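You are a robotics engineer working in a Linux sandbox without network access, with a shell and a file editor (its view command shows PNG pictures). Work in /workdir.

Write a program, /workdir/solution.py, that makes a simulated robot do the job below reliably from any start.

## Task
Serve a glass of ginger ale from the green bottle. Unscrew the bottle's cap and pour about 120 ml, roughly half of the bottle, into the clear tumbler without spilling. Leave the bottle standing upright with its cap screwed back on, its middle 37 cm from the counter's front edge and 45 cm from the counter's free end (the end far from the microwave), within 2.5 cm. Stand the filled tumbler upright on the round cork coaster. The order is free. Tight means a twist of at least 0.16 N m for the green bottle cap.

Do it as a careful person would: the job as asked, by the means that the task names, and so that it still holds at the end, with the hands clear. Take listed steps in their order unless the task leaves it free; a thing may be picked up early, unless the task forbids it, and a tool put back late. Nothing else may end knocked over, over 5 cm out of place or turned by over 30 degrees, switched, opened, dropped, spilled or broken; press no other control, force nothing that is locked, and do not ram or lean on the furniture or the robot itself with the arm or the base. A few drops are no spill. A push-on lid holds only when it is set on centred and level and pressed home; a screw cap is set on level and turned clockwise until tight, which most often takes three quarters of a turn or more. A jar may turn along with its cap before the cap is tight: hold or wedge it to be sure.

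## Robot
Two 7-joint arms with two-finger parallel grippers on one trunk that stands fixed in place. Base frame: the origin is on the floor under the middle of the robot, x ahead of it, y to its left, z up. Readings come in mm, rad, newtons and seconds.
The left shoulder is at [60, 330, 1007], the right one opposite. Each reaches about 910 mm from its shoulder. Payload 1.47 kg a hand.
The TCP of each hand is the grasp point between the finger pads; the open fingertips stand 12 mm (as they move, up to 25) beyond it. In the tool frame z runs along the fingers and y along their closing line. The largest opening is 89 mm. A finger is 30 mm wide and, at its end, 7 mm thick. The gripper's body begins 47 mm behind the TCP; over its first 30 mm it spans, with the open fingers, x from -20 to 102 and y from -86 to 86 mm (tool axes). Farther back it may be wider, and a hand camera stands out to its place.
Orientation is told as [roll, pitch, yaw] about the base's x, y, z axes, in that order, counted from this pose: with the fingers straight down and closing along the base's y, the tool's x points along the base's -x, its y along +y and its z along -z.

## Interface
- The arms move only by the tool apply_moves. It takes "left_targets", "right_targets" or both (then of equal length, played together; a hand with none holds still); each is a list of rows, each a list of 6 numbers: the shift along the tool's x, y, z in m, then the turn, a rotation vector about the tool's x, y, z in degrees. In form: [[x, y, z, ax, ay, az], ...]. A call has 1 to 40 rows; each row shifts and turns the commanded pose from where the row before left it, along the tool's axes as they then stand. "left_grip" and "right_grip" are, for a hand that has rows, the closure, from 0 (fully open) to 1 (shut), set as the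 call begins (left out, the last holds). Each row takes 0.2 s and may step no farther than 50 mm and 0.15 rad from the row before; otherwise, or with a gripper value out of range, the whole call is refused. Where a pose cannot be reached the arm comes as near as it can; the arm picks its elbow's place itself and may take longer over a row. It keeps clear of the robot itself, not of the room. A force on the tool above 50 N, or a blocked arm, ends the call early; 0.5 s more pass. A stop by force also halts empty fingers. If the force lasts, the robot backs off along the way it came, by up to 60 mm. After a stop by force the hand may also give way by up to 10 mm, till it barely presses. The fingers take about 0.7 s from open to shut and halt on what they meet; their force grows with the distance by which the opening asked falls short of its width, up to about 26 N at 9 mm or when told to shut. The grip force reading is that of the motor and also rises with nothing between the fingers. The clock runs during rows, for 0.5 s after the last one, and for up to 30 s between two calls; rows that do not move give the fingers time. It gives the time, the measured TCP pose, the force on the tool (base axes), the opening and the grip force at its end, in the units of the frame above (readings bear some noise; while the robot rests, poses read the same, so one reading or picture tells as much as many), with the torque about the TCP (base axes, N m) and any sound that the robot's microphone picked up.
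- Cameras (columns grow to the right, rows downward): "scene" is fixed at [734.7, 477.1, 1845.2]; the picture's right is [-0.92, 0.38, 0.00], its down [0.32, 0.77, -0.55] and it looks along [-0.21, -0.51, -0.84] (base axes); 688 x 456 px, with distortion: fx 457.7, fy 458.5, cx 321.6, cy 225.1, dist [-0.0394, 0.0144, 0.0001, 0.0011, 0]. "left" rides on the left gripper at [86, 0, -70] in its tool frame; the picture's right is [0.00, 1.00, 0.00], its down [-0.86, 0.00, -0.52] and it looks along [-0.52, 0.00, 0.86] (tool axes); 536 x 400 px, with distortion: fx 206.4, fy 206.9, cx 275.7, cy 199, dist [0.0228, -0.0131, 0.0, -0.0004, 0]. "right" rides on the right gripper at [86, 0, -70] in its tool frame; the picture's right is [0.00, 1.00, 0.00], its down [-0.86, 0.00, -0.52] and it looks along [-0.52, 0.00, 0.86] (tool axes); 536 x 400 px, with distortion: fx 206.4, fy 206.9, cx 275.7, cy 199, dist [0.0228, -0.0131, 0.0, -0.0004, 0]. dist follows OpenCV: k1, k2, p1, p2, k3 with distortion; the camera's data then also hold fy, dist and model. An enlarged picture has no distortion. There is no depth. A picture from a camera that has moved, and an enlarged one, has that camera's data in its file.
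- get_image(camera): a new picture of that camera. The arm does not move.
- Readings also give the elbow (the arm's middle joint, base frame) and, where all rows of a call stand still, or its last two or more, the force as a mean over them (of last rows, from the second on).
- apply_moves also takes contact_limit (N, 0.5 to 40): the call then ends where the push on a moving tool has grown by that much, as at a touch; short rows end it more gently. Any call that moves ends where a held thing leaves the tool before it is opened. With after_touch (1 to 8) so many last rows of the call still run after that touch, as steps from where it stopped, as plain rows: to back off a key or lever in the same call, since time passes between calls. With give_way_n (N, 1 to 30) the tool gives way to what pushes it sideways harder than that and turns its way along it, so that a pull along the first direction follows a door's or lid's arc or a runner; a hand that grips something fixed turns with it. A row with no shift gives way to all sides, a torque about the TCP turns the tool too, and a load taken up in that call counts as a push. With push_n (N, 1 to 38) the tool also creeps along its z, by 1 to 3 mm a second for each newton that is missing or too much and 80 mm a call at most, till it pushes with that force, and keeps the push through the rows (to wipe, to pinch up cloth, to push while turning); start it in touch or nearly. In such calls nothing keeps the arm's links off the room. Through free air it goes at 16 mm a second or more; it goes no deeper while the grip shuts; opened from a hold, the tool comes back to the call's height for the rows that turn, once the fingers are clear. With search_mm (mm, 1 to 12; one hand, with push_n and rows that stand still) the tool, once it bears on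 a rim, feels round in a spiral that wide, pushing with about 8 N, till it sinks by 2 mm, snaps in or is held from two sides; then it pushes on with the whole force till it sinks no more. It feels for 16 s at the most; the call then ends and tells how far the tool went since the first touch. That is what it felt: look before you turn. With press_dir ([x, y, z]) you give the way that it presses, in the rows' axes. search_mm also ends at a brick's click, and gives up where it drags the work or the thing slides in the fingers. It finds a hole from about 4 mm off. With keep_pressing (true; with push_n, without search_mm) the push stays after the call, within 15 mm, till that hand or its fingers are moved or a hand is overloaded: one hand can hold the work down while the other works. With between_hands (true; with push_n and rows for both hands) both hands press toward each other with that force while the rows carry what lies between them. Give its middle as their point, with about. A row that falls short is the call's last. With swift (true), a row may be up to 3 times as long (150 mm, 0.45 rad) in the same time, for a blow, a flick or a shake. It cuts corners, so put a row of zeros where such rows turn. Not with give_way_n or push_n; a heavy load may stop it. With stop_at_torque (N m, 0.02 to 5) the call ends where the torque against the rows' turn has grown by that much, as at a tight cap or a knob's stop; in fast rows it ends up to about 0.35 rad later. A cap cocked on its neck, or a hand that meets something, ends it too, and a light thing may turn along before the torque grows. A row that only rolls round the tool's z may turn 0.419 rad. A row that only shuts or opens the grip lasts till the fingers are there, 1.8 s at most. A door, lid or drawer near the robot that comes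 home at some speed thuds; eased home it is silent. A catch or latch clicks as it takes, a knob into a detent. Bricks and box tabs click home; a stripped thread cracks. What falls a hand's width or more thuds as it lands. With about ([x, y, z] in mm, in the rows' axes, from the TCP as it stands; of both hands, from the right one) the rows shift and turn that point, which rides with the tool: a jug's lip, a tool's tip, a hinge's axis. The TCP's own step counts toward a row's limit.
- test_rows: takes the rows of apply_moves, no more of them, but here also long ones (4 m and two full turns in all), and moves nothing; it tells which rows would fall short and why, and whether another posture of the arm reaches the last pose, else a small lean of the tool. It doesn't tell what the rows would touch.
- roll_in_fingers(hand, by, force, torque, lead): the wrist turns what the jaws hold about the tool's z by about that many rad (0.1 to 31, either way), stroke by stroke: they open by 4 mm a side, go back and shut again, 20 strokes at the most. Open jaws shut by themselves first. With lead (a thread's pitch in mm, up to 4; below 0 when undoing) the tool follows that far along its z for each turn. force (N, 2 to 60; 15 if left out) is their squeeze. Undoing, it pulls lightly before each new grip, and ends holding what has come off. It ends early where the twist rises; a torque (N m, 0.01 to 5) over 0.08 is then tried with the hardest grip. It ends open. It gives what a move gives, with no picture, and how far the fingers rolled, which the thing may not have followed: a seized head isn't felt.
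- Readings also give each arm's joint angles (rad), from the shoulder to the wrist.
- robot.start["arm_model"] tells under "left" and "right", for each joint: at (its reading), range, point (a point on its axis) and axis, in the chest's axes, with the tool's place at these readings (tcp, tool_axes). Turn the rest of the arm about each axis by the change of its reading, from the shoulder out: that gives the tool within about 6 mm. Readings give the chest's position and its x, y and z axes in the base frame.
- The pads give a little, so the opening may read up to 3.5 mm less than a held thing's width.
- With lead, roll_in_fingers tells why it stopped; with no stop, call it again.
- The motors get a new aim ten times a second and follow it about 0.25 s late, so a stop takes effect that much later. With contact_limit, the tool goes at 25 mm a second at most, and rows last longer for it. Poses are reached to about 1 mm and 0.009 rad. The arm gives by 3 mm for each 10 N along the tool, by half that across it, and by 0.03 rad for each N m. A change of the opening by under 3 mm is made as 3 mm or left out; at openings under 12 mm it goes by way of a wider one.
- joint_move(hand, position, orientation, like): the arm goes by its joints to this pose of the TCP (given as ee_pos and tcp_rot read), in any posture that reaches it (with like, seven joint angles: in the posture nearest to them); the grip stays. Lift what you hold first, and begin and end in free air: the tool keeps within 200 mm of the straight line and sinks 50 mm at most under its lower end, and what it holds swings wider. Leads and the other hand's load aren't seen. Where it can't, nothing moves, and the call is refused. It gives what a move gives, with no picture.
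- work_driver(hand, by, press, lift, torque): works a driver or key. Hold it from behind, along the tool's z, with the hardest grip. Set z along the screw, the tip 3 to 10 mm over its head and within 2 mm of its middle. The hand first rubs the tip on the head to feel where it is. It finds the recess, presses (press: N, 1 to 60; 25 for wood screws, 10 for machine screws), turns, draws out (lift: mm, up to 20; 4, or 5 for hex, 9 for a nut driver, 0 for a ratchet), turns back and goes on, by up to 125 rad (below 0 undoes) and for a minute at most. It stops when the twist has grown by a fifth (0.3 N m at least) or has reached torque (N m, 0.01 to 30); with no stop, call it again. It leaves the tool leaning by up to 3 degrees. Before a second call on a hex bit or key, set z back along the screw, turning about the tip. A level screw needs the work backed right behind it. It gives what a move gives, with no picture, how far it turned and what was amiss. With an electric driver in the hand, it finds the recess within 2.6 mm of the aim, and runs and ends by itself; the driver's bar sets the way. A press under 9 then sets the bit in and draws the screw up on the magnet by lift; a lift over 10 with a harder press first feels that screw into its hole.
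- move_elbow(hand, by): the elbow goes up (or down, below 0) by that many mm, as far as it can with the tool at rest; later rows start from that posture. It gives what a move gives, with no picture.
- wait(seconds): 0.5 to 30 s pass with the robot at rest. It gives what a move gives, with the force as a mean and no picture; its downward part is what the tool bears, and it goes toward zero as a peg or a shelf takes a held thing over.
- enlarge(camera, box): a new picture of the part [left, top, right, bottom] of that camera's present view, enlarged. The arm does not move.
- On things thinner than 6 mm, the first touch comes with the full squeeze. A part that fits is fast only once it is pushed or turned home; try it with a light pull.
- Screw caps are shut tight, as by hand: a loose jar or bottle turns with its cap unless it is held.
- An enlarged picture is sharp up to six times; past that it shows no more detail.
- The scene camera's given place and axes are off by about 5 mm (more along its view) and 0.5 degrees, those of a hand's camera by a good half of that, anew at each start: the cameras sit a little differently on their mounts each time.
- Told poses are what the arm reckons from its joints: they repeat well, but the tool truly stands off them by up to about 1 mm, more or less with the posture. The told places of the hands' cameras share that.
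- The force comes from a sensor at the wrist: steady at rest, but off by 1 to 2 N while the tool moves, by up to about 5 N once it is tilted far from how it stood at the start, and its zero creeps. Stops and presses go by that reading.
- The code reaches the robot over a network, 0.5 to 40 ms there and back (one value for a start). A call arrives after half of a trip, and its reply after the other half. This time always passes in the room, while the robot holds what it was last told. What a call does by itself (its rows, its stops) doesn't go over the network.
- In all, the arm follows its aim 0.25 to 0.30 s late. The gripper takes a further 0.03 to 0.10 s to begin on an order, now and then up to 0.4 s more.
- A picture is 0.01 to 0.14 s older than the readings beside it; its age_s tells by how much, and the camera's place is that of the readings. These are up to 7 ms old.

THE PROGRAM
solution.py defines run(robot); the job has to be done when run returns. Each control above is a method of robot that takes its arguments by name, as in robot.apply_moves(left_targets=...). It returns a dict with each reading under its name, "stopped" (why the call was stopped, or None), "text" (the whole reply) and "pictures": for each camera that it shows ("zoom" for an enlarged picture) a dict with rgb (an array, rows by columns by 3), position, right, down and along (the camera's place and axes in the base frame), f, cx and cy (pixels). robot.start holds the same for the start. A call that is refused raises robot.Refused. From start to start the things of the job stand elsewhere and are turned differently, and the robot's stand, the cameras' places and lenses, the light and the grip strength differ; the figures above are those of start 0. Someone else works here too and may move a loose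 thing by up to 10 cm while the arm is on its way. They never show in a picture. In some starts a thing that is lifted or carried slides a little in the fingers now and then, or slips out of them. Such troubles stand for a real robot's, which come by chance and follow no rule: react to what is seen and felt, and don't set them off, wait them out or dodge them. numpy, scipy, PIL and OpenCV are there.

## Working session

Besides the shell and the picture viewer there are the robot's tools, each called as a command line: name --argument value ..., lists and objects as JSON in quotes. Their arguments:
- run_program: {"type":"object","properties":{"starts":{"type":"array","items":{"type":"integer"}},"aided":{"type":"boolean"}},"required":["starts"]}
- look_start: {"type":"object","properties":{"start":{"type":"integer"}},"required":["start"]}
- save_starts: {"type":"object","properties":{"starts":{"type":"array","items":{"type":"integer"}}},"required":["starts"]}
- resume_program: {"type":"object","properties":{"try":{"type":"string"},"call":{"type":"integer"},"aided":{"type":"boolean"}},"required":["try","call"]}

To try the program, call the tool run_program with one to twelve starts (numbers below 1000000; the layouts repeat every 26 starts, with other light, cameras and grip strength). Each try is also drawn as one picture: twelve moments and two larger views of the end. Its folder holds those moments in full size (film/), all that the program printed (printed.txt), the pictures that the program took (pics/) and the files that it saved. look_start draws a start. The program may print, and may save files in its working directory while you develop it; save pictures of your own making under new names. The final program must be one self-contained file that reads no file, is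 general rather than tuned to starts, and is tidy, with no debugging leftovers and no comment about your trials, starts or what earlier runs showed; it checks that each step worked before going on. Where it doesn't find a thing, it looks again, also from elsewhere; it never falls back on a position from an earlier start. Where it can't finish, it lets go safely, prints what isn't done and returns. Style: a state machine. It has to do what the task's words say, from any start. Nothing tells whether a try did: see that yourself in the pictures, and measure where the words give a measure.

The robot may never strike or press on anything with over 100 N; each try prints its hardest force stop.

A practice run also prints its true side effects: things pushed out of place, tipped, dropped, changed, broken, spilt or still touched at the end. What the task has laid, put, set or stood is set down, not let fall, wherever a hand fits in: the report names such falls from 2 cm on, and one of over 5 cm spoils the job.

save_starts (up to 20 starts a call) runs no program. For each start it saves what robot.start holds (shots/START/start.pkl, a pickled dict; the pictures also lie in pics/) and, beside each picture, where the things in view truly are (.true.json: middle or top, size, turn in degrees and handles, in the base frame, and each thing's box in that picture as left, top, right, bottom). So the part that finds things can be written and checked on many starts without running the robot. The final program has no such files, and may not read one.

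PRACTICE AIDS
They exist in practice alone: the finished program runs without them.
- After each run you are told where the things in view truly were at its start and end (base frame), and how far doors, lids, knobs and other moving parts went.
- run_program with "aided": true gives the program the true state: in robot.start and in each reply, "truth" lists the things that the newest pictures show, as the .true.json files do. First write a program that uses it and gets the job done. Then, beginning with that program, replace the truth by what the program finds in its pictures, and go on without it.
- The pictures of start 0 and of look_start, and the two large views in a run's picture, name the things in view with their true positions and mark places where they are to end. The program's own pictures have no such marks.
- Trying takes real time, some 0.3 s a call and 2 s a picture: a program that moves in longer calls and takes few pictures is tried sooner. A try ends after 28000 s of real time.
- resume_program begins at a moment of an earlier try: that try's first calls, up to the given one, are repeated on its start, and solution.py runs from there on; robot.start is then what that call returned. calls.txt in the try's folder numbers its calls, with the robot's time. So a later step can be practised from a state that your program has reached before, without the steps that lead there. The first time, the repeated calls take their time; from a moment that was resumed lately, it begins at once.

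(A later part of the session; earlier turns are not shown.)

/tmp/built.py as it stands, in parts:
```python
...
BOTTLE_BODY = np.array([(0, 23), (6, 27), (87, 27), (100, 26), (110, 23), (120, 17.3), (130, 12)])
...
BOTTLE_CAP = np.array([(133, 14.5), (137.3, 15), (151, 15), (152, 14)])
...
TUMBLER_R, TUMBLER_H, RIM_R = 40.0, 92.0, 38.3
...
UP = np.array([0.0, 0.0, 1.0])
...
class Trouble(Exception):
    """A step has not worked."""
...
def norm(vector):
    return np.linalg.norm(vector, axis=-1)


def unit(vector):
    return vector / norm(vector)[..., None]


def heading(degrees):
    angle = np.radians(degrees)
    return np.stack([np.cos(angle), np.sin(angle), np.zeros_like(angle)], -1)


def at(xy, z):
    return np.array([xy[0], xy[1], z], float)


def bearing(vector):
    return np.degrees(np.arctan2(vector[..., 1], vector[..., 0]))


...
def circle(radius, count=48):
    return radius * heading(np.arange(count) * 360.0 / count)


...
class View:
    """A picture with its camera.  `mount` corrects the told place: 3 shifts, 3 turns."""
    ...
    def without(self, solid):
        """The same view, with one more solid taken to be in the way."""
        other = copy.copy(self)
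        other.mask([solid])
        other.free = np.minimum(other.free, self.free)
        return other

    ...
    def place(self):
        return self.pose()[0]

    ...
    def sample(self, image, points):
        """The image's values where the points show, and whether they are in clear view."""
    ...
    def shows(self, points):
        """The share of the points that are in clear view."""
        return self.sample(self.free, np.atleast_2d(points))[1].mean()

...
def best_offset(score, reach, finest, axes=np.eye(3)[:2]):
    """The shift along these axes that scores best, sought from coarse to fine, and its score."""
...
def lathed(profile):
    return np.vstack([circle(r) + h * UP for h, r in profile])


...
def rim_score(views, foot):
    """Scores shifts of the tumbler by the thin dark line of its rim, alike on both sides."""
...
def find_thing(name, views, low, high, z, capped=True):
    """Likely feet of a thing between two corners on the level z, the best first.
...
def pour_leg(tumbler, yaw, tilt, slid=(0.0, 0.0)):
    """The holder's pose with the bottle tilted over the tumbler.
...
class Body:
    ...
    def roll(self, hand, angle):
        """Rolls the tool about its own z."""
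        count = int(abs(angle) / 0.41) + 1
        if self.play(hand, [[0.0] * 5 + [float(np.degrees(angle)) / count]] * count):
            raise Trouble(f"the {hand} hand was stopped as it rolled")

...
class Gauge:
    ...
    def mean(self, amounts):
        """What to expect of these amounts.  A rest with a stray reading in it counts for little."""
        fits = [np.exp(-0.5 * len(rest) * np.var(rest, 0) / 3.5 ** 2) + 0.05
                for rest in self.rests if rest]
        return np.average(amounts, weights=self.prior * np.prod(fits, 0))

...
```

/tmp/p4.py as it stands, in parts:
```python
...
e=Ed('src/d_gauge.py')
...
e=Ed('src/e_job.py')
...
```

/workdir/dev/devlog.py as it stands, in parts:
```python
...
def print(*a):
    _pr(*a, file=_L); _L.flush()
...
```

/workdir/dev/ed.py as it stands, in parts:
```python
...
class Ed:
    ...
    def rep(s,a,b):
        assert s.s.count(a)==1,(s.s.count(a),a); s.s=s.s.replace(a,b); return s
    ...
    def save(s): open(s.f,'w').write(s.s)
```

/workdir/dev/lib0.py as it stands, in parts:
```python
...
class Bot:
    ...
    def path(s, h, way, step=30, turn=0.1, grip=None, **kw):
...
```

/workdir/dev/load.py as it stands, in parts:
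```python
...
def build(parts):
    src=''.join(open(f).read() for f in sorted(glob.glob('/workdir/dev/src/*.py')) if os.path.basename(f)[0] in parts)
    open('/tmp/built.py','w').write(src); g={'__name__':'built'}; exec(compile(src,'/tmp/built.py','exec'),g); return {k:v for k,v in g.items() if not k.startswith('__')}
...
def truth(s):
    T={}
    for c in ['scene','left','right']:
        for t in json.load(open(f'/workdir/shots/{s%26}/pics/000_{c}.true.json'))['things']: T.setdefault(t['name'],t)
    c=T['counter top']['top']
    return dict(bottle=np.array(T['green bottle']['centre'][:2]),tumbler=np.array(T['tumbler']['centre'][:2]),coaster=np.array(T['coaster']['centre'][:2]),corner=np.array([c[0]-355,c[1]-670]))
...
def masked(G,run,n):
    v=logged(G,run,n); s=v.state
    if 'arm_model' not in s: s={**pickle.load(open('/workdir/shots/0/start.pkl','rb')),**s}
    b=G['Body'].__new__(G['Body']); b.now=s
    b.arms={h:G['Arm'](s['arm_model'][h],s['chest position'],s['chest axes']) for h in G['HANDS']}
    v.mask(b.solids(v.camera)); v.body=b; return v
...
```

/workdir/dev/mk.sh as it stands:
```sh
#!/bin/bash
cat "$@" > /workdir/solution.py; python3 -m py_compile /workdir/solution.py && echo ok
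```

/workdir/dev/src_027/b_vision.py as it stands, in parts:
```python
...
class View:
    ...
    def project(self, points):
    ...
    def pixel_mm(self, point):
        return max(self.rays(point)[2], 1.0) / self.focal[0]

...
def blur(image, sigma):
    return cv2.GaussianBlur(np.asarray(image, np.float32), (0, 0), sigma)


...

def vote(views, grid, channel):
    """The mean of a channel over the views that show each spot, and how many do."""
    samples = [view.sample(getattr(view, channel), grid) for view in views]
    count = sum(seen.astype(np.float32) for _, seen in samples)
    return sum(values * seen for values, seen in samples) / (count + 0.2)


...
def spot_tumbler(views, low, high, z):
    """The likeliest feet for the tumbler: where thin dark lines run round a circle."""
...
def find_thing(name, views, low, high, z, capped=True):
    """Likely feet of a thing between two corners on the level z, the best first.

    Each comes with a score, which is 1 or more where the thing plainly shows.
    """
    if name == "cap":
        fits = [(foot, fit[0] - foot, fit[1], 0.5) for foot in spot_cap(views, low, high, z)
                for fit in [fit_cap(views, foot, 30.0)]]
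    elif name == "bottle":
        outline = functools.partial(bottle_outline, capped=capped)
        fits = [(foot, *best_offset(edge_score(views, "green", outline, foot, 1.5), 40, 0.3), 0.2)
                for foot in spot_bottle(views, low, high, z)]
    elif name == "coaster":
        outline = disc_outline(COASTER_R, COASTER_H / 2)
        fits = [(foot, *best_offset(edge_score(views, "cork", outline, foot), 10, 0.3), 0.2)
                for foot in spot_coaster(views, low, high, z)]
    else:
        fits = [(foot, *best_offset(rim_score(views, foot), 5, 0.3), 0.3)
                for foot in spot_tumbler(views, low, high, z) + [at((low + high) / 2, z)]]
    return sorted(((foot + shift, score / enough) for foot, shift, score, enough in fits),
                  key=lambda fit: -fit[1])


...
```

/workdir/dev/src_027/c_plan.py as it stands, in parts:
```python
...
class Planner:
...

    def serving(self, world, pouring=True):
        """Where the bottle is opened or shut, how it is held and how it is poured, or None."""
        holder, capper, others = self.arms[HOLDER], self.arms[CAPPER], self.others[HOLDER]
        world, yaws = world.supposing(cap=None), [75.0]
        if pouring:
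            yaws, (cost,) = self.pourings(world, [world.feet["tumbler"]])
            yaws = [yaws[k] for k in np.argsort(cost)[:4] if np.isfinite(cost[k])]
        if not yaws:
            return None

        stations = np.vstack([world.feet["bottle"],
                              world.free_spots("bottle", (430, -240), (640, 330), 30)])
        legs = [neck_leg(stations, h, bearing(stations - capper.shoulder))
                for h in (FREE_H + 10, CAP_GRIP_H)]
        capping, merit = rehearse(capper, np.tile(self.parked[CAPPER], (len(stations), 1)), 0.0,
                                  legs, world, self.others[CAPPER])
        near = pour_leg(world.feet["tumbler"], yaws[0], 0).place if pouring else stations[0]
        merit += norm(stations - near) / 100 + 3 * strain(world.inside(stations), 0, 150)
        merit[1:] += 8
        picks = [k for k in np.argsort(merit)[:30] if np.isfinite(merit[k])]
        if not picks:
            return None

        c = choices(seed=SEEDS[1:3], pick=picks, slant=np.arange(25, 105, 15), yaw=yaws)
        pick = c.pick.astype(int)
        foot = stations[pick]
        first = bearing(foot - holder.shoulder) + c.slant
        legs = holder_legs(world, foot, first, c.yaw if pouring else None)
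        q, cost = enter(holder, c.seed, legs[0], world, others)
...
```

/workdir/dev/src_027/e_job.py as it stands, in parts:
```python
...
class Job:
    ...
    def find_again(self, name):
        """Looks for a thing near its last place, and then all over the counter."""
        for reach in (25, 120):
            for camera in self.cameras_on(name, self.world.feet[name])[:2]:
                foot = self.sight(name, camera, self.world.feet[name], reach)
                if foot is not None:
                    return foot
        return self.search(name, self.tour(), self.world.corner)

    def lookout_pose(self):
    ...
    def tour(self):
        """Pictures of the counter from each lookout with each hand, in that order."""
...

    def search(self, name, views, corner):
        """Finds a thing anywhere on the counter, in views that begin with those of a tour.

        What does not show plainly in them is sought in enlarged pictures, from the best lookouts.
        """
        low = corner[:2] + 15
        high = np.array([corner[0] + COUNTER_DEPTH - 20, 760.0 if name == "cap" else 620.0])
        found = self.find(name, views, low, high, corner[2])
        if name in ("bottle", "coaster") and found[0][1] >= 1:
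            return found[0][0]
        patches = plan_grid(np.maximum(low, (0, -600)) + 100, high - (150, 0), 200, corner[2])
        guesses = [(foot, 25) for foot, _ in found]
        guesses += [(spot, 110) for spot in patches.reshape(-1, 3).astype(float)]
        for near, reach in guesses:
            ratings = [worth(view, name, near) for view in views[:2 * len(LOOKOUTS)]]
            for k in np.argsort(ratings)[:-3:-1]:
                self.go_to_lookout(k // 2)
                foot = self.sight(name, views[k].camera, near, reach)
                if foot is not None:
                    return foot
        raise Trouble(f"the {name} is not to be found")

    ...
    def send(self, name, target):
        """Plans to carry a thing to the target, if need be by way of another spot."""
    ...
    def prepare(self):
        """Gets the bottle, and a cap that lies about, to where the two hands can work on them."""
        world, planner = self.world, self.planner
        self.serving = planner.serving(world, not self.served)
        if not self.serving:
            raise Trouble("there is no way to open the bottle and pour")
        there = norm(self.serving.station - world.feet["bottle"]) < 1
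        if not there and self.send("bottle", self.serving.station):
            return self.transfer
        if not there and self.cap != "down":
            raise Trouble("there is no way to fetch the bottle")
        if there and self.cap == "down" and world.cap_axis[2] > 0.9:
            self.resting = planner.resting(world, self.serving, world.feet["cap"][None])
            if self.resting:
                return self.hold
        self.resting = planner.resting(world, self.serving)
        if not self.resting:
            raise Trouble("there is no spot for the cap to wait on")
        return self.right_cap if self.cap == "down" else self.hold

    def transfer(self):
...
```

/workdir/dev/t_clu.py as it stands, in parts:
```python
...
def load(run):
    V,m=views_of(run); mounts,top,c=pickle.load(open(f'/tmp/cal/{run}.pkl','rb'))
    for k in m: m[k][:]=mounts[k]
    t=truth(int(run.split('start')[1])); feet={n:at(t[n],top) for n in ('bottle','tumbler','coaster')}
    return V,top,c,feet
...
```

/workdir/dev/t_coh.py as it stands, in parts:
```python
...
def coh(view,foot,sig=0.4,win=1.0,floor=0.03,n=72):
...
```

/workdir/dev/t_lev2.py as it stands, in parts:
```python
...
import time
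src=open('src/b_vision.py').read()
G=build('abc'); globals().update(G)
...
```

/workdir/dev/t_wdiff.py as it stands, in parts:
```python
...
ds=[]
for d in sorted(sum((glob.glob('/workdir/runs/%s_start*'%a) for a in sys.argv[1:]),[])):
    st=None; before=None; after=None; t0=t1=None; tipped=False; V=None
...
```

View /workdir/my/a.png

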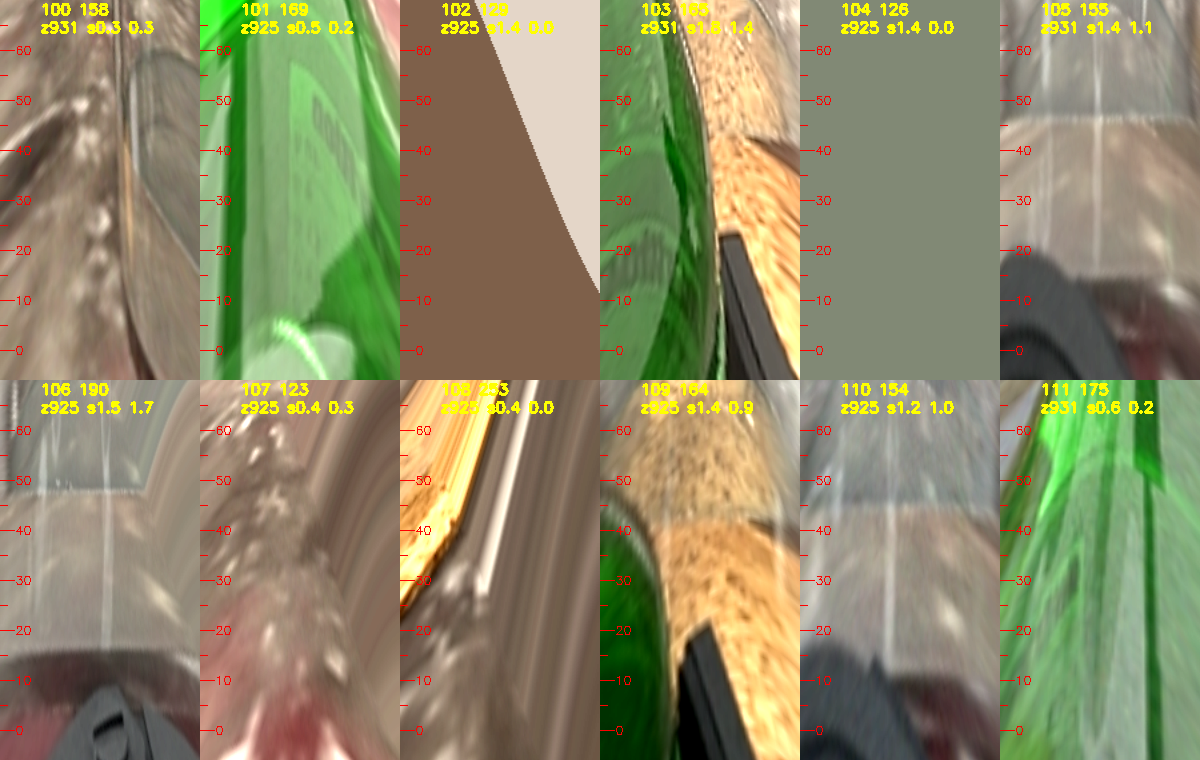

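```bash
cd /workdir/dev; cat > t_fill2.py <<'EOF'
# drink level of unaided runs, from pics/
from load import *
import re
G=build('abcd'); globals().update(G)
CAM=np.column_stack([(0,1,0),unit(np.array((-0.857,0,-0.515))),unit(np.array((-0.515,0,0.857)))])
def pic(d,f):
    j=json.load(open(f'{d}/pics/{f[:-4]}.json')); j['rgb']=cv2.imread(f'{d}/pics/{f}')[:,:,::-1]
    return View('right',j,np.zeros(6))
def tool(d,f):
    j=json.load(open(f'{d}/pics/{f[:-4]}.json')); A=np.column_stack([j['right'],j['down'],j['along']])@CAM.T
    return np.array(j['position'])-A@(86,0,-70),A
def crop(d):
    num=lambda f:int(f.split('_')[0])
    fs=sorted((os.path.basename(f) for f in glob.glob(d+'/pics/*.png')),key=num)
    ks=[k for k,f in enumerate(fs[:-1]) if f.endswith('right.png') and tool(d,f)[1][2,0]>0.98 and tool(d,f)[0][2]<1050]
    k=ks[-1]; p,A=tool(d,fs[k]); yaw=bearing(A[:,2])
    foot=p-pour_leg(np.zeros(3),yaw,0).place
    out=[]
    last=max(j for j in range(k,len(fs)) if fs[j].endswith('right.png') and tool(d,fs[j])[0][2]<1120 and j<k+9)
    for f in fs[last+1:]:
        v=pic(d,f)
        if v.shows(foot+circle(35,24)+45*UP)<0.45 or norm(v.place-foot)>420: continue
        sh,sc=best_offset(rim_score([v],foot),6,0.3)
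        el=np.degrees(np.arctan2(v.place[2]-foot[2]-45,norm((v.place-foot)[:2])))
        b=bearing(v.place-foot); ang=np.linspace(-60,60,150); H=np.arange(70,-6,-0.2)
        R=33.5+H*(40-33.5)/92-1.5
        P=foot+(sh if sc>0.24 else 0)+H[:,None,None]*UP+R[:,None,None]*heading(b+ang)[None]
        if v.sample(v.green,P)[0][100:160].mean()>0.5 or v.sample(v.green,P)[1][100:160].mean()<0.5: continue
        if sc<0.15: continue
        im=v.sample(v.rgb[:,:,::-1].copy(),P)[0].copy()
        im=cv2.resize(im,(200,380)); im=np.clip((im.astype(float)-im.mean())*2+128,0,255).astype(np.uint8)
        for h in range(0,70,5): cv2.line(im,(0,int((70-h)*5)),(14 if h%10==0 else 7,int((70-h)*5)),(0,0,255),1); (h%10==0) and cv2.putText(im,str(h),(15,int((70-h)*5)+4),0,0.4,(0,0,255),1)
        cv2.putText(im,'%s %s'%(d.split('start')[1],num(f)),(40,14),0,0.5,(0,255,255),2)
        cv2.putText(im,'z%.0f el%.0f s%.1f'%(foot[2],el,sc/.3),(40,32),0,0.5,(0,255,255),2)
        out.append((el,im))
    return min(out,key=lambda e:e[0])[1]
ims=[]
for d in sorted(sum((glob.glob('/workdir/runs/%s_start*'%a) for a in sys.argv[1:]),[]),key=lambda s:int(s.split('start')[1])):
    try: ims.append(crop(d))
    except Exception as e: print(d,repr(e))
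while len(ims)%6: ims.append(np.zeros_like(ims[0]))
cv2.imwrite('/workdir/my/a.png',np.vstack([np.hstack(ims[i:i+6]) for i in range(0,len(ims),6)]))
EOF
time python3 t_fill2.py 027
```

```text
real	0m23.180s
user	0m20.724s
sys	0m1.534s
```

View /workdir/my/a.png

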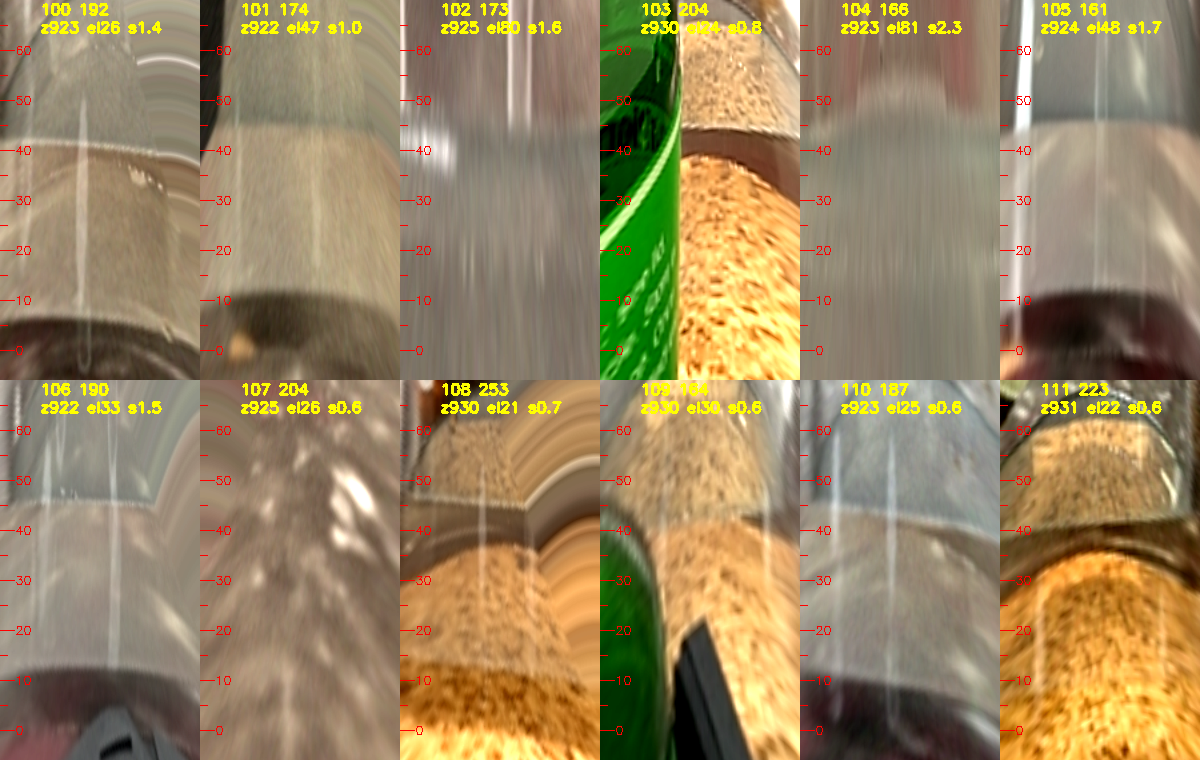

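```bash
cd /workdir/dev; cat > /tmp/e1.py <<'EOF'
import sys; sys.path.insert(0,'/workdir/dev')
from ed import Ed
Ed('src/b_vision.py').rep('''def vote(views, grid, channel):
''','''def rim_alignment(views, foot):
    """How well the edges in the views, dark or bright, run along the tumbler's rim: 1 at most."""
    rim, total, count = foot + TUMBLER_H * UP + circle(RIM_R, 72), 0.0, 8.0
    for view in views:
        pixel = view.pixel_mm(rim.mean(0))
        sigma = max(0.25 / pixel, 0.7)
        down, right = np.gradient(sigma * blur(view.grey, sigma))
        products = np.dstack([right * right, right * down, down * down])
        sums, seen = view.sample(blur(products, max(0.7 / pixel, 1.0)), rim)
        pixels = view.project(rim)
        x, y = unit(np.roll(pixels, 1, 0) - np.roll(pixels, -1, 0) + 1e-6).T
        across = (sums[:, 0] - sums[:, 2]) * (y * y - x * x) - 4 * sums[:, 1] * x * y
        total += seen @ (across / (sums[:, 0] + sums[:, 2] + 0.015 ** 2))
        count += seen.sum()
    return total / count


def vote(views, grid, channel):
''').rep('''        fits = [(foot, *best_offset(rim_score(views, foot), 5, 0.3), 0.3)
                for foot in spot_tumbler(views, low, high, z) + [at((low + high) / 2, z)]]
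''','''        fits = [(foot, shift, score + rim_alignment(views, foot + shift), 0.84)
                for foot in spot_tumbler(views, low, high, z) + [at((low + high) / 2, z)]
                for shift, score in [best_offset(rim_score(views, foot), 5, 0.3)]]
''').save()
EOF
python3 /tmp/e1.py; cat > /tmp/t1.py <<'EOF'
import sys; sys.path.insert(0,'/workdir/dev')
from load import *
import t_coh
G=build('abcde'); globals().update(G)
for r,n in (('023_start66',105),('022_start55',193),('026_start85',117),('023_start68',115)):
    v=masked(G,r,n); T=v.truth['tumbler']-46*UP
    d,s=best_offset(rim_score([v],T),5,0.3)
    print(r,n,s,rim_alignment([v],T+d),t_coh.coh(v,T+d,0.25,0.7,0.015))
EOF
python3 /tmp/t1.py; cat ../runs/027_start107/printed.txt ../runs/027_start108/printed.txt; sed -n 165,230p ../runs/027_start107/calls.txt | cut -c1-60 | paste - - - ; ls ../runs/027_start107/pics/*.png | xargs -n1 basename | sort -n | sed -n 55,130p | tr '\n' ' '
```

```text
023_start66 105 0.21469325130576092 0.37539773670437654 (np.float64(0.37539772507892694), np.float64(1.0))
022_start55 193 0.30903964720066623 0.6321762833422471 (np.float64(0.6321762964226094), np.float64(1.0))
026_start85 117 0.27896301931285966 0.6571973596217915 (np.float64(0.6571973613237573), np.float64(0.5833333333333334))
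023_start68 115 0.3503259662799756 0.6716322751405686 (np.float64(0.6716322573327737), np.float64(0.5416666666666666))
inspect: the tumbler is not to be found
inspect: the tumbler is not to be found
inspect: the tumbler is not to be found
recover: the tumbler is not to be found
inspect: the tumbler is not to be found
inspect: the tumbler is not to be found
recover: the tumbler is not to be found
inspect: the tumbler is not to be found
inspect: the tumbler is not to be found
recover: the tumbler is not to be found
inspect: the tumbler is not to be found
inspect: the tumbler is not to be found
recover: the tumbler is not to be found
inspect: the tumbler is not to be found
inspect: the tumbler is not to be found
pour: the tumbler does not show where it stood
pour: the tumbler does not show where it stood
165 413.9 s wait	166 416.4 s apply_moves	167 417.4 s wait
168 418.4 s apply_moves	169 419.4 s apply_moves	170 420.5 s apply_moves
171 420.6 s enlarge	172 421.8 s apply_moves	173 425.1 s joint_move
174 428.3 s joint_move	175 428.4 s enlarge	176 429.8 s apply_moves
177 429.9 s enlarge	178 433.8 s apply_moves	179 433.8 s enlarge
180 435.0 s wait	181 436.7 s apply_moves	182 436.8 s enlarge
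183 438.0 s wait	184 439.6 s apply_moves	185 440.6 s wait
186 444.8 s apply_moves	187 445.8 s wait	188 450.0 s apply_moves
189 451.0 s wait	190 453.5 s apply_moves	191 454.6 s wait
192 455.7 s apply_moves	193 457.7 s apply_moves	194 457.7 s enlarge
195 459.4 s apply_moves	196 462.4 s joint_move	197 463.2 s joint_move
198 465.7 s joint_move	199 468.3 s joint_move	200 468.3 s get_image
201 468.4 s get_image	202 471.1 s apply_moves	203 471.2 s get_image
204 471.2 s get_image	205 473.2 s apply_moves	206 473.2 s get_image
207 473.3 s get_image	208 474.7 s apply_moves	209 474.7 s get_image
210 474.8 s get_image	211 478.3 s enlarge	212 480.9 s joint_move
213 483.3 s joint_move	214 483.4 s get_image	215 483.4 s get_image
216 486.3 s apply_moves	217 486.3 s get_image	218 486.4 s get_image
219 488.3 s apply_moves	220 488.4 s get_image	221 488.4 s get_image
222 489.9 s apply_moves	223 489.9 s get_image	224 490.0 s get_image
225 493.6 s apply_moves	226 496.1 s apply_moves	227 496.2 s enlarge
228 499.1 s apply_moves	229 499.1 s enlarge	230 499.4 s enlarge
233_right.png 235_left.png 236_right.png 237_zoom.png 241_left.png 242_right.png 244_left.png 245_right.png 247_left.png 248_right.png 250_left.png 251_right.png 254_zoom.png 256_zoom.png 257_zoom.png 261_zoom.png 263_zoom.png 264_zoom.png 266_zoom.png 268_zoom.png 272_zoom.png 274_zoom.png 275_zoom.png 276_zoom.png 278_zoom.png 280_zoom.png 281_zoom.png 284_zoom.png 285_zoom.png 287_zoom.png 289_zoom.png 292_zoom.png 295_zoom.png 296_zoom.png 297_zoom.png 300_zoom.png 304_zoom.png 309_zoom.png 313_zoom.png 315_zoom.png 316_zoom.png 317_zoom.png 318_zoom.png 323_left.png 324_right.png 326_left.png 327_right.png 330_left.png 331_right.png 333_left.png 334_right.png 337_left.png 338_right.png 340_left.png 341_right.png 343_left.png 344_right.png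 346_left.png 347_right.png 350_left.png 351_right.png 353_left.png 354_right.png 356_left.png 357_right.png 359_left.png 360_right.png 364_zoom.png 365_zoom.png 366_zoom.png 367_zoom.png 369_zoom.png 371_zoom.png 373_zoom.png 375_zoom.png 378_zoom.png 
```

```bash
cd /workdir/dev; cat > /tmp/t2.py <<'EOF'
import sys; sys.path.insert(0,'/workdir/dev')
from load import *
G=build('abcde'); globals().update(G)
def pic(d,f):
    j=json.load(open(f'{d}/pics/{f[:-4]}.json')); j['rgb']=cv2.imread(f'{d}/pics/{f}')[:,:,::-1]
    return View('right',j,np.zeros(6))
num=lambda f:int(f.split('_')[0])
d='/workdir/runs/027_start107'; T=np.array([416.,59,931])
fs=sorted((os.path.basename(f) for f in glob.glob(d+'/pics/*.png')),key=num)
for f in fs:
    if 215<num(f)<320:
        v=pic(d,f); vis=v.shows(T+92*UP+circle(40))
        if vis>0.3:
            sh,s=best_offset(rim_score([v],T),8,0.3)
            print(f,v.place.round(),'vis %.2f px %.2f dip %.2f coh %.2f'%(vis,v.pixel_mm(T+92*UP),s,rim_alignment([v],T+sh)),sh.round(1))
EOF
python3 /tmp/t2.py; ls ../runs/027_start108/pics/*.png | xargs -n1 basename | sort -n | tr '\n' ' '
```

```text
229_left.png [ 567.  220. 1259.] vis 1.00 px 1.36 dip 0.12 coh 0.57 [4.3 0.  0. ]
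230_right.png [ 567. -221. 1259.] vis 1.00 px 1.37 dip 0.16 coh 0.31 [ 3.5 -1.1  0. ]
237_zoom.png [ -89.  844. 1713.] vis 0.52 px 0.32 dip 0.09 coh 0.17 [ 4.  -1.3  0. ]
244_left.png [ 567.  220. 1258.] vis 1.00 px 1.35 dip 0.13 coh 0.54 [4.  0.8 0. ]
245_right.png [ 568. -220. 1258.] vis 1.00 px 1.36 dip 0.17 coh 0.31 [ 4.5 -0.8  0. ]
263_zoom.png [ 567.  220. 1259.] vis 0.65 px 0.37 dip 0.51 coh 0.71 [ 4.  -0.5  0. ]
264_zoom.png [ 567. -219. 1258.] vis 0.69 px 0.38 dip 0.42 coh 0.64 [1.9 6.4 0. ]
274_zoom.png [ 566. -220. 1259.] vis 0.42 px 0.81 dip 0.43 coh 0.57 [-1.8  6.1  0. ]
275_zoom.png [ 566.  220. 1258.] vis 1.00 px 0.80 dip 0.20 coh 0.63 [ 3.5 -0.3  0. ]
276_zoom.png [ 566. -219. 1259.] vis 1.00 px 0.81 dip 0.25 coh 0.34 [2.1 0.  0. ]
280_zoom.png [ 567.  220. 1259.] vis 1.00 px 0.80 dip 0.27 coh 0.64 [ 4.8 -1.6  0. ]
317_zoom.png [ -89.  844. 1713.] vis 0.50 px 0.32 dip 0.12 coh 0.27 [ 7.6 -1.3  0. ]
318_zoom.png [ -89.  844. 1713.] vis 1.00 px 0.34 dip 0.06 coh 0.04 [3.2 7.2 0. ]
000_left.png 000_right.png 000_scene.png 003_left.png 004_right.png 007_left.png 008_right.png 010_left.png 011_right.png 013_left.png 014_right.png 018_zoom.png 022_zoom.png 024_zoom.png 027_zoom.png 030_zoom.png 031_zoom.png 050_zoom.png 060_zoom.png 066_zoom.png 068_zoom.png 069_zoom.png 072_zoom.png 075_zoom.png 076_zoom.png 092_zoom.png 097_zoom.png 099_zoom.png 102_zoom.png 106_zoom.png 108_zoom.png 122_zoom.png 123_zoom.png 127_zoom.png 128_zoom.png 136_zoom.png 137_zoom.png 147_zoom.png 156_zoom.png 157_zoom.png 158_zoom.png 159_zoom.png 163_zoom.png 165_zoom.png 167_zoom.png 170_zoom.png 171_zoom.png 179_zoom.png 180_zoom.png 189_zoom.png 199_zoom.png 200_zoom.png 201_zoom.png 202_zoom.png 205_zoom.png 207_zoom.png 210_zoom.png 213_zoom.png 214_zoom.png 222_zoom.png 223_right.png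 225_zoom.png 226_right.png 253_zoom.png 259_zoom.png 261_zoom.png 264_zoom.png 265_zoom.png 285_zoom.png 289_zoom.png 291_zoom.png 293_zoom.png 296_zoom.png 297_zoom.png 310_zoom.png 314_zoom.png 315_zoom.png 316_zoom.png 
```

```bash
cd /workdir/dev; cat > /tmp/t3.py <<'EOF'
import sys; sys.path.insert(0,'/workdir/dev')
from t_fill2h import *
d='/workdir/runs/027_start108'
p,A=tool(d,'223_right.png'); foot=p-pour_leg(np.zeros(3),bearing(A[:,2]),0).place; foot[2]=931; print(foot)
for n in (136,137,179,180,222,225):
    v=pic(d,'%d_zoom.png'%n)
    b=p+lathed(np.vstack([BOTTLE_BODY,BOTTLE_CAP])+(0,5))-61*UP
    if n!=225: v=v.without(b)
    r=120 if n in (137,180) else 25
    print(n,[(f.round(1).tolist(),round(s,2)) for f,s in find_thing('tumbler',[v],foot[:2]-r,foot[:2]+r+1,931.)])
EOF
sed '/^def crop/,$d' t_fill2.py > t_fill2h.py; python3 /tmp/t3.py
```

```text
[757.99 188.7  931.  ]
136 [([757.2, 186.9, 931.0], np.float64(1.15)), ([757.2, 186.9, 931.0], np.float64(1.15)), ([777.5, 211.7, 931.0], np.float64(0.27)), ([741.9, 206.9, 931.0], np.float64(0.27))]
137 [([757.2, 186.3, 931.0], np.float64(1.08)), ([791.0, 197.4, 931.0], np.float64(0.57)), ([776.5, 302.2, 931.0], np.float64(0.52)), ([847.3, 242.7, 931.0], np.float64(0.33))]
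179 [([757.1, 186.4, 931.0], np.float64(1.24)), ([757.1, 186.4, 931.0], np.float64(1.24)), ([779.9, 212.4, 931.0], np.float64(0.28)), ([744.3, 207.7, 931.0], np.float64(0.24))]
180 [([757.0, 186.4, 931.0], np.float64(1.17)), ([779.5, 302.7, 931.0], np.float64(0.51)), ([847.7, 245.5, 931.0], np.float64(0.37)), ([786.5, 269.7, 931.0], np.float64(0.24))]
222 [([757.2, 186.6, 931.0], np.float64(1.24)), ([757.2, 186.6, 931.0], np.float64(1.24)), ([780.5, 214.4, 931.0], np.float64(0.27)), ([740.2, 187.1, 931.0], np.float64(0.23))]
225 [([759.0, 185.2, 931.0], np.float64(1.37)), ([759.0, 185.2, 931.0], np.float64(1.37)), ([738.2, 204.0, 931.0], np.float64(0.28)), ([785.5, 206.7, 931.0], np.float64(0.18))]
```

```bash
cd /workdir/dev; cat > /tmp/an.py <<'EOF'
import pickle,numpy as np
D=pickle.load(open('/tmp/coh0.pkl','rb'))+pickle.load(open('/tmp/coh1.pkl','rb'))
for nm,sc in (('old',lambda e:e[2]),('new',lambda e:(0.3*e[2]+e[4][3])/0.84),('new.9',lambda e:(0.3*e[2]+e[4][3])/0.9)):
    ok=miss=bad=fa=0;L=[]
    for r,n,cam,px,el,c in D:
        b=max(c[:4],key=sc)
        if sc(b)<1: miss+=1
        elif b[1]>15: bad+=1; L.append((r,n,round(b[1]),round(el,2)))
        else: ok+=1
        o=[e for e in c if e[1]>30]
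        if o and max(map(sc,o))>=1: fa+=1
    print(nm,ok,miss,bad,fa,L)
EOF
python3 /tmp/an.py
cat > /tmp/e2.py <<'EOF'
import sys; sys.path.insert(0,'/workdir/dev')
from ed import Ed
Ed('src/e_job.py').rep('''        return self.search(name, self.tour(), self.world.corner)
''','''        return self.search(name, self.tour(), self.world.corner, [self.world.feet[name]])
''').rep('''    def search(self, name, views, corner):
''','''    def search(self, name, views, corner, hints=()):
''').rep('''        guesses = [(foot, 25) for foot, _ in found]
''','''        guesses = [(foot, 25) for foot in (*hints, *(foot for foot, _ in found))]
''').rep('''        if not self.resting:
            raise Trouble("there is no spot for the cap to wait on")
        return self.right_cap if self.cap == "down" else self.hold
''','''        if self.resting:
            return self.right_cap if self.cap == "down" else self.hold
        elsewhere = planner.serving(world, not self.served, 90.0)
        if elsewhere and self.send("bottle", elsewhere.station):
            return self.transfer
        raise Trouble("there is no spot for the cap to wait on")
''').save()
Ed('src/c_plan.py').rep('''    def serving(self, world, pouring=True):
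        """Where the bottle is opened or shut, how it is held and how it is poured, or None."""
''','''    def serving(self, world, pouring=True, least_move=0.0):
        """Where the bottle is opened or shut, how it is held and how it is poured, or None."""
''').rep('''        merit[1:] += 8
''','''        merit[1:] += 8
        merit[norm(stations - stations[0]) < least_move] = np.inf
''').save()
EOF
python3 /tmp/e2.py; grep -n "420" /tmp/dry*.txt 2>/dev/null | head; ls /tmp/dry* /tmp/*dry* 2>/dev/null | head -20; nproc
```

```text
old 781 65 5 15 [('019_start18', 52, 27, np.float64(0.09)), ('019_start18', 70, 23, np.float64(0.09)), ('022_start62', 64, 19, np.float64(0.12)), ('022_start62', 84, 17, np.float64(0.12)), ('022_start8', 211, 77, np.float64(0.31))]
new 795 52 4 5 [('019_start18', 52, 27, np.float64(0.09)), ('019_start18', 70, 23, np.float64(0.09)), ('022_start62', 64, 19, np.float64(0.12)), ('022_start62', 84, 17, np.float64(0.12))]
new.9 792 55 4 1 [('019_start18', 52, 27, np.float64(0.09)), ('019_start18', 70, 23, np.float64(0.09)), ('022_start62', 64, 19, np.float64(0.12)), ('022_start62', 84, 17, np.float64(0.12))]
73:13 20 Tl1 Br0 *b[420, 28] [there is no spot for the cap to wait on] [there is no spot for the cap to wait on] [there is no spot for the cap to wait on] !!!! {'bottle': [421.0, 27.0, 925.0], 'tumbler': [584.0, 52.0, 931.0], 'coaster': [585.0, 53.0, 925.0]} 53s
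/tmp/dry.txt
/tmp/dry.txt
2
```

```bash
cd /workdir/dev; sed -i 's/foot + shift), 0.84)/foot + shift), 0.86)/' src/b_vision.py; grep -n "0.86)" src/b_vision.py; time python3 t_dry.py 13 1 20; ./mk.sh src/*.py; python3 lint.py
```

```text
473:        fits = [(foot, shift, score + rim_alignment(views, foot + shift), 0.86)
13 20 Tl1 Br0 *b[420, 28] Bl0 S4 R6 Br2 50s
ok
2183 lines; longest 100 []
unused method glow
undefined set()
[]
real	0m51.070s
user	0m48.318s
sys	0m2.724s
```

```bash
cd /workdir/dev; ./mk.sh src/*.py devlog.py; df -h /workdir | tail -1; du -sh /workdir/runs
```

```text
ok
/dev/vda        252G  7.8G   74G  10% /
6.0G	/workdir/runs
```

run_program --starts '[107,108]' --aided true

```text
start 107: the program ran to its end; ended at 484 s after 227 calls; force stops 0; side effects: none; picture: runs/028_start107/film.png
truly, at the start (base frame, mm): green bottle middle [815.0, -49.0, 999.0], turned 84.0 degrees; tumbler middle [698.0, 22.0, 971.0], turned 124.0 degrees; counter top top [685.0, 370.0, 925.0], turned 0.0 degrees; coaster middle [413.0, 54.0, 928.0], turned 38.0 degrees
truly, at the end (base frame, mm): green bottle middle [704.0, 152.0, 999.0], turned 120.0 degrees; tumbler middle [416.0, 61.0, 977.0], turned 173.0 degrees; counter top top [685.0, 370.0, 925.0], turned 0.0 degrees; coaster middle [413.0, 54.0, 928.0], turned 38.0 degrees; green bottle cap middle [704.0, 152.0, 1070.0], turned 34.0 degrees; pill bottle cap middle [850.0, 293.0, 1044.0], turned 0.0 degrees; pill bottle middle [850.0, 293.0, 986.0], turned 0.0 degrees
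truly, parts that move: top counter drawer slides from 0 (shut) to 400 (open) mm: 0 at the start, 0 to 0 on the way, 0 at the end
poured 122.0 level 105.0 V0 224.2
end t=484 real=1339 calls=227 setbacks=0 []

start 108: the program ran to its end; ended at 467 s after 202 calls; force stops 0; side effects: none; picture: runs/028_start108/film.png
truly, at the start (base frame, mm): green bottle middle [707.0, -15.0, 999.0], turned 28.0 degrees; tumbler middle [462.0, -91.0, 971.0], turned 77.0 degrees; counter top top [735.0, 70.0, 925.0], turned 0.0 degrees; coaster middle [758.0, 186.0, 928.0], turned 60.0 degrees
truly, at the end (base frame, mm): green bottle middle [753.0, -150.0, 999.0], turned 9.0 degrees; tumbler middle [759.0, 184.0, 977.0], turned 82.0 degrees; counter top top [735.0, 70.0, 925.0], turned 0.0 degrees; coaster middle [758.0, 186.0, 928.0], turned 60.0 degrees; soup can ring pull middle [549.0, 796.0, 1029.0], turned to -0.0 degrees (shut 0.0, open 90.0); soup can lid middle [550.0, 804.0, 1027.0], turned -10.0 degrees; soup can middle [550.0, 804.0, 976.0], turned -10.0 degrees
truly, parts that move: top counter drawer slides from 0 (shut) to 400 (open) mm: 0 at the start, 0 to 0 on the way, 0 at the end; second counter drawer slides from 0 (shut) to 400 (open) mm: 0 at the start, 0 to 0 on the way, 0 at the end; soup can ring pull turns from 0 (shut) to 90 (open) degrees: -0 at the start, -0 to -0 on the way, -0 at the end
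poured 119.6 level 105.25 V0 223.9
end t=467 real=1235 calls=202 setbacks=0 []
```

```bash
cd /workdir/dev; ./mk.sh src/*.py; python3 lint.py; cp ../solution.py final_029.py; rm -rf src_029; cp -r src src_029
```

```text
ok
2183 lines; longest 100 []
unused method glow
undefined set()
[]
```

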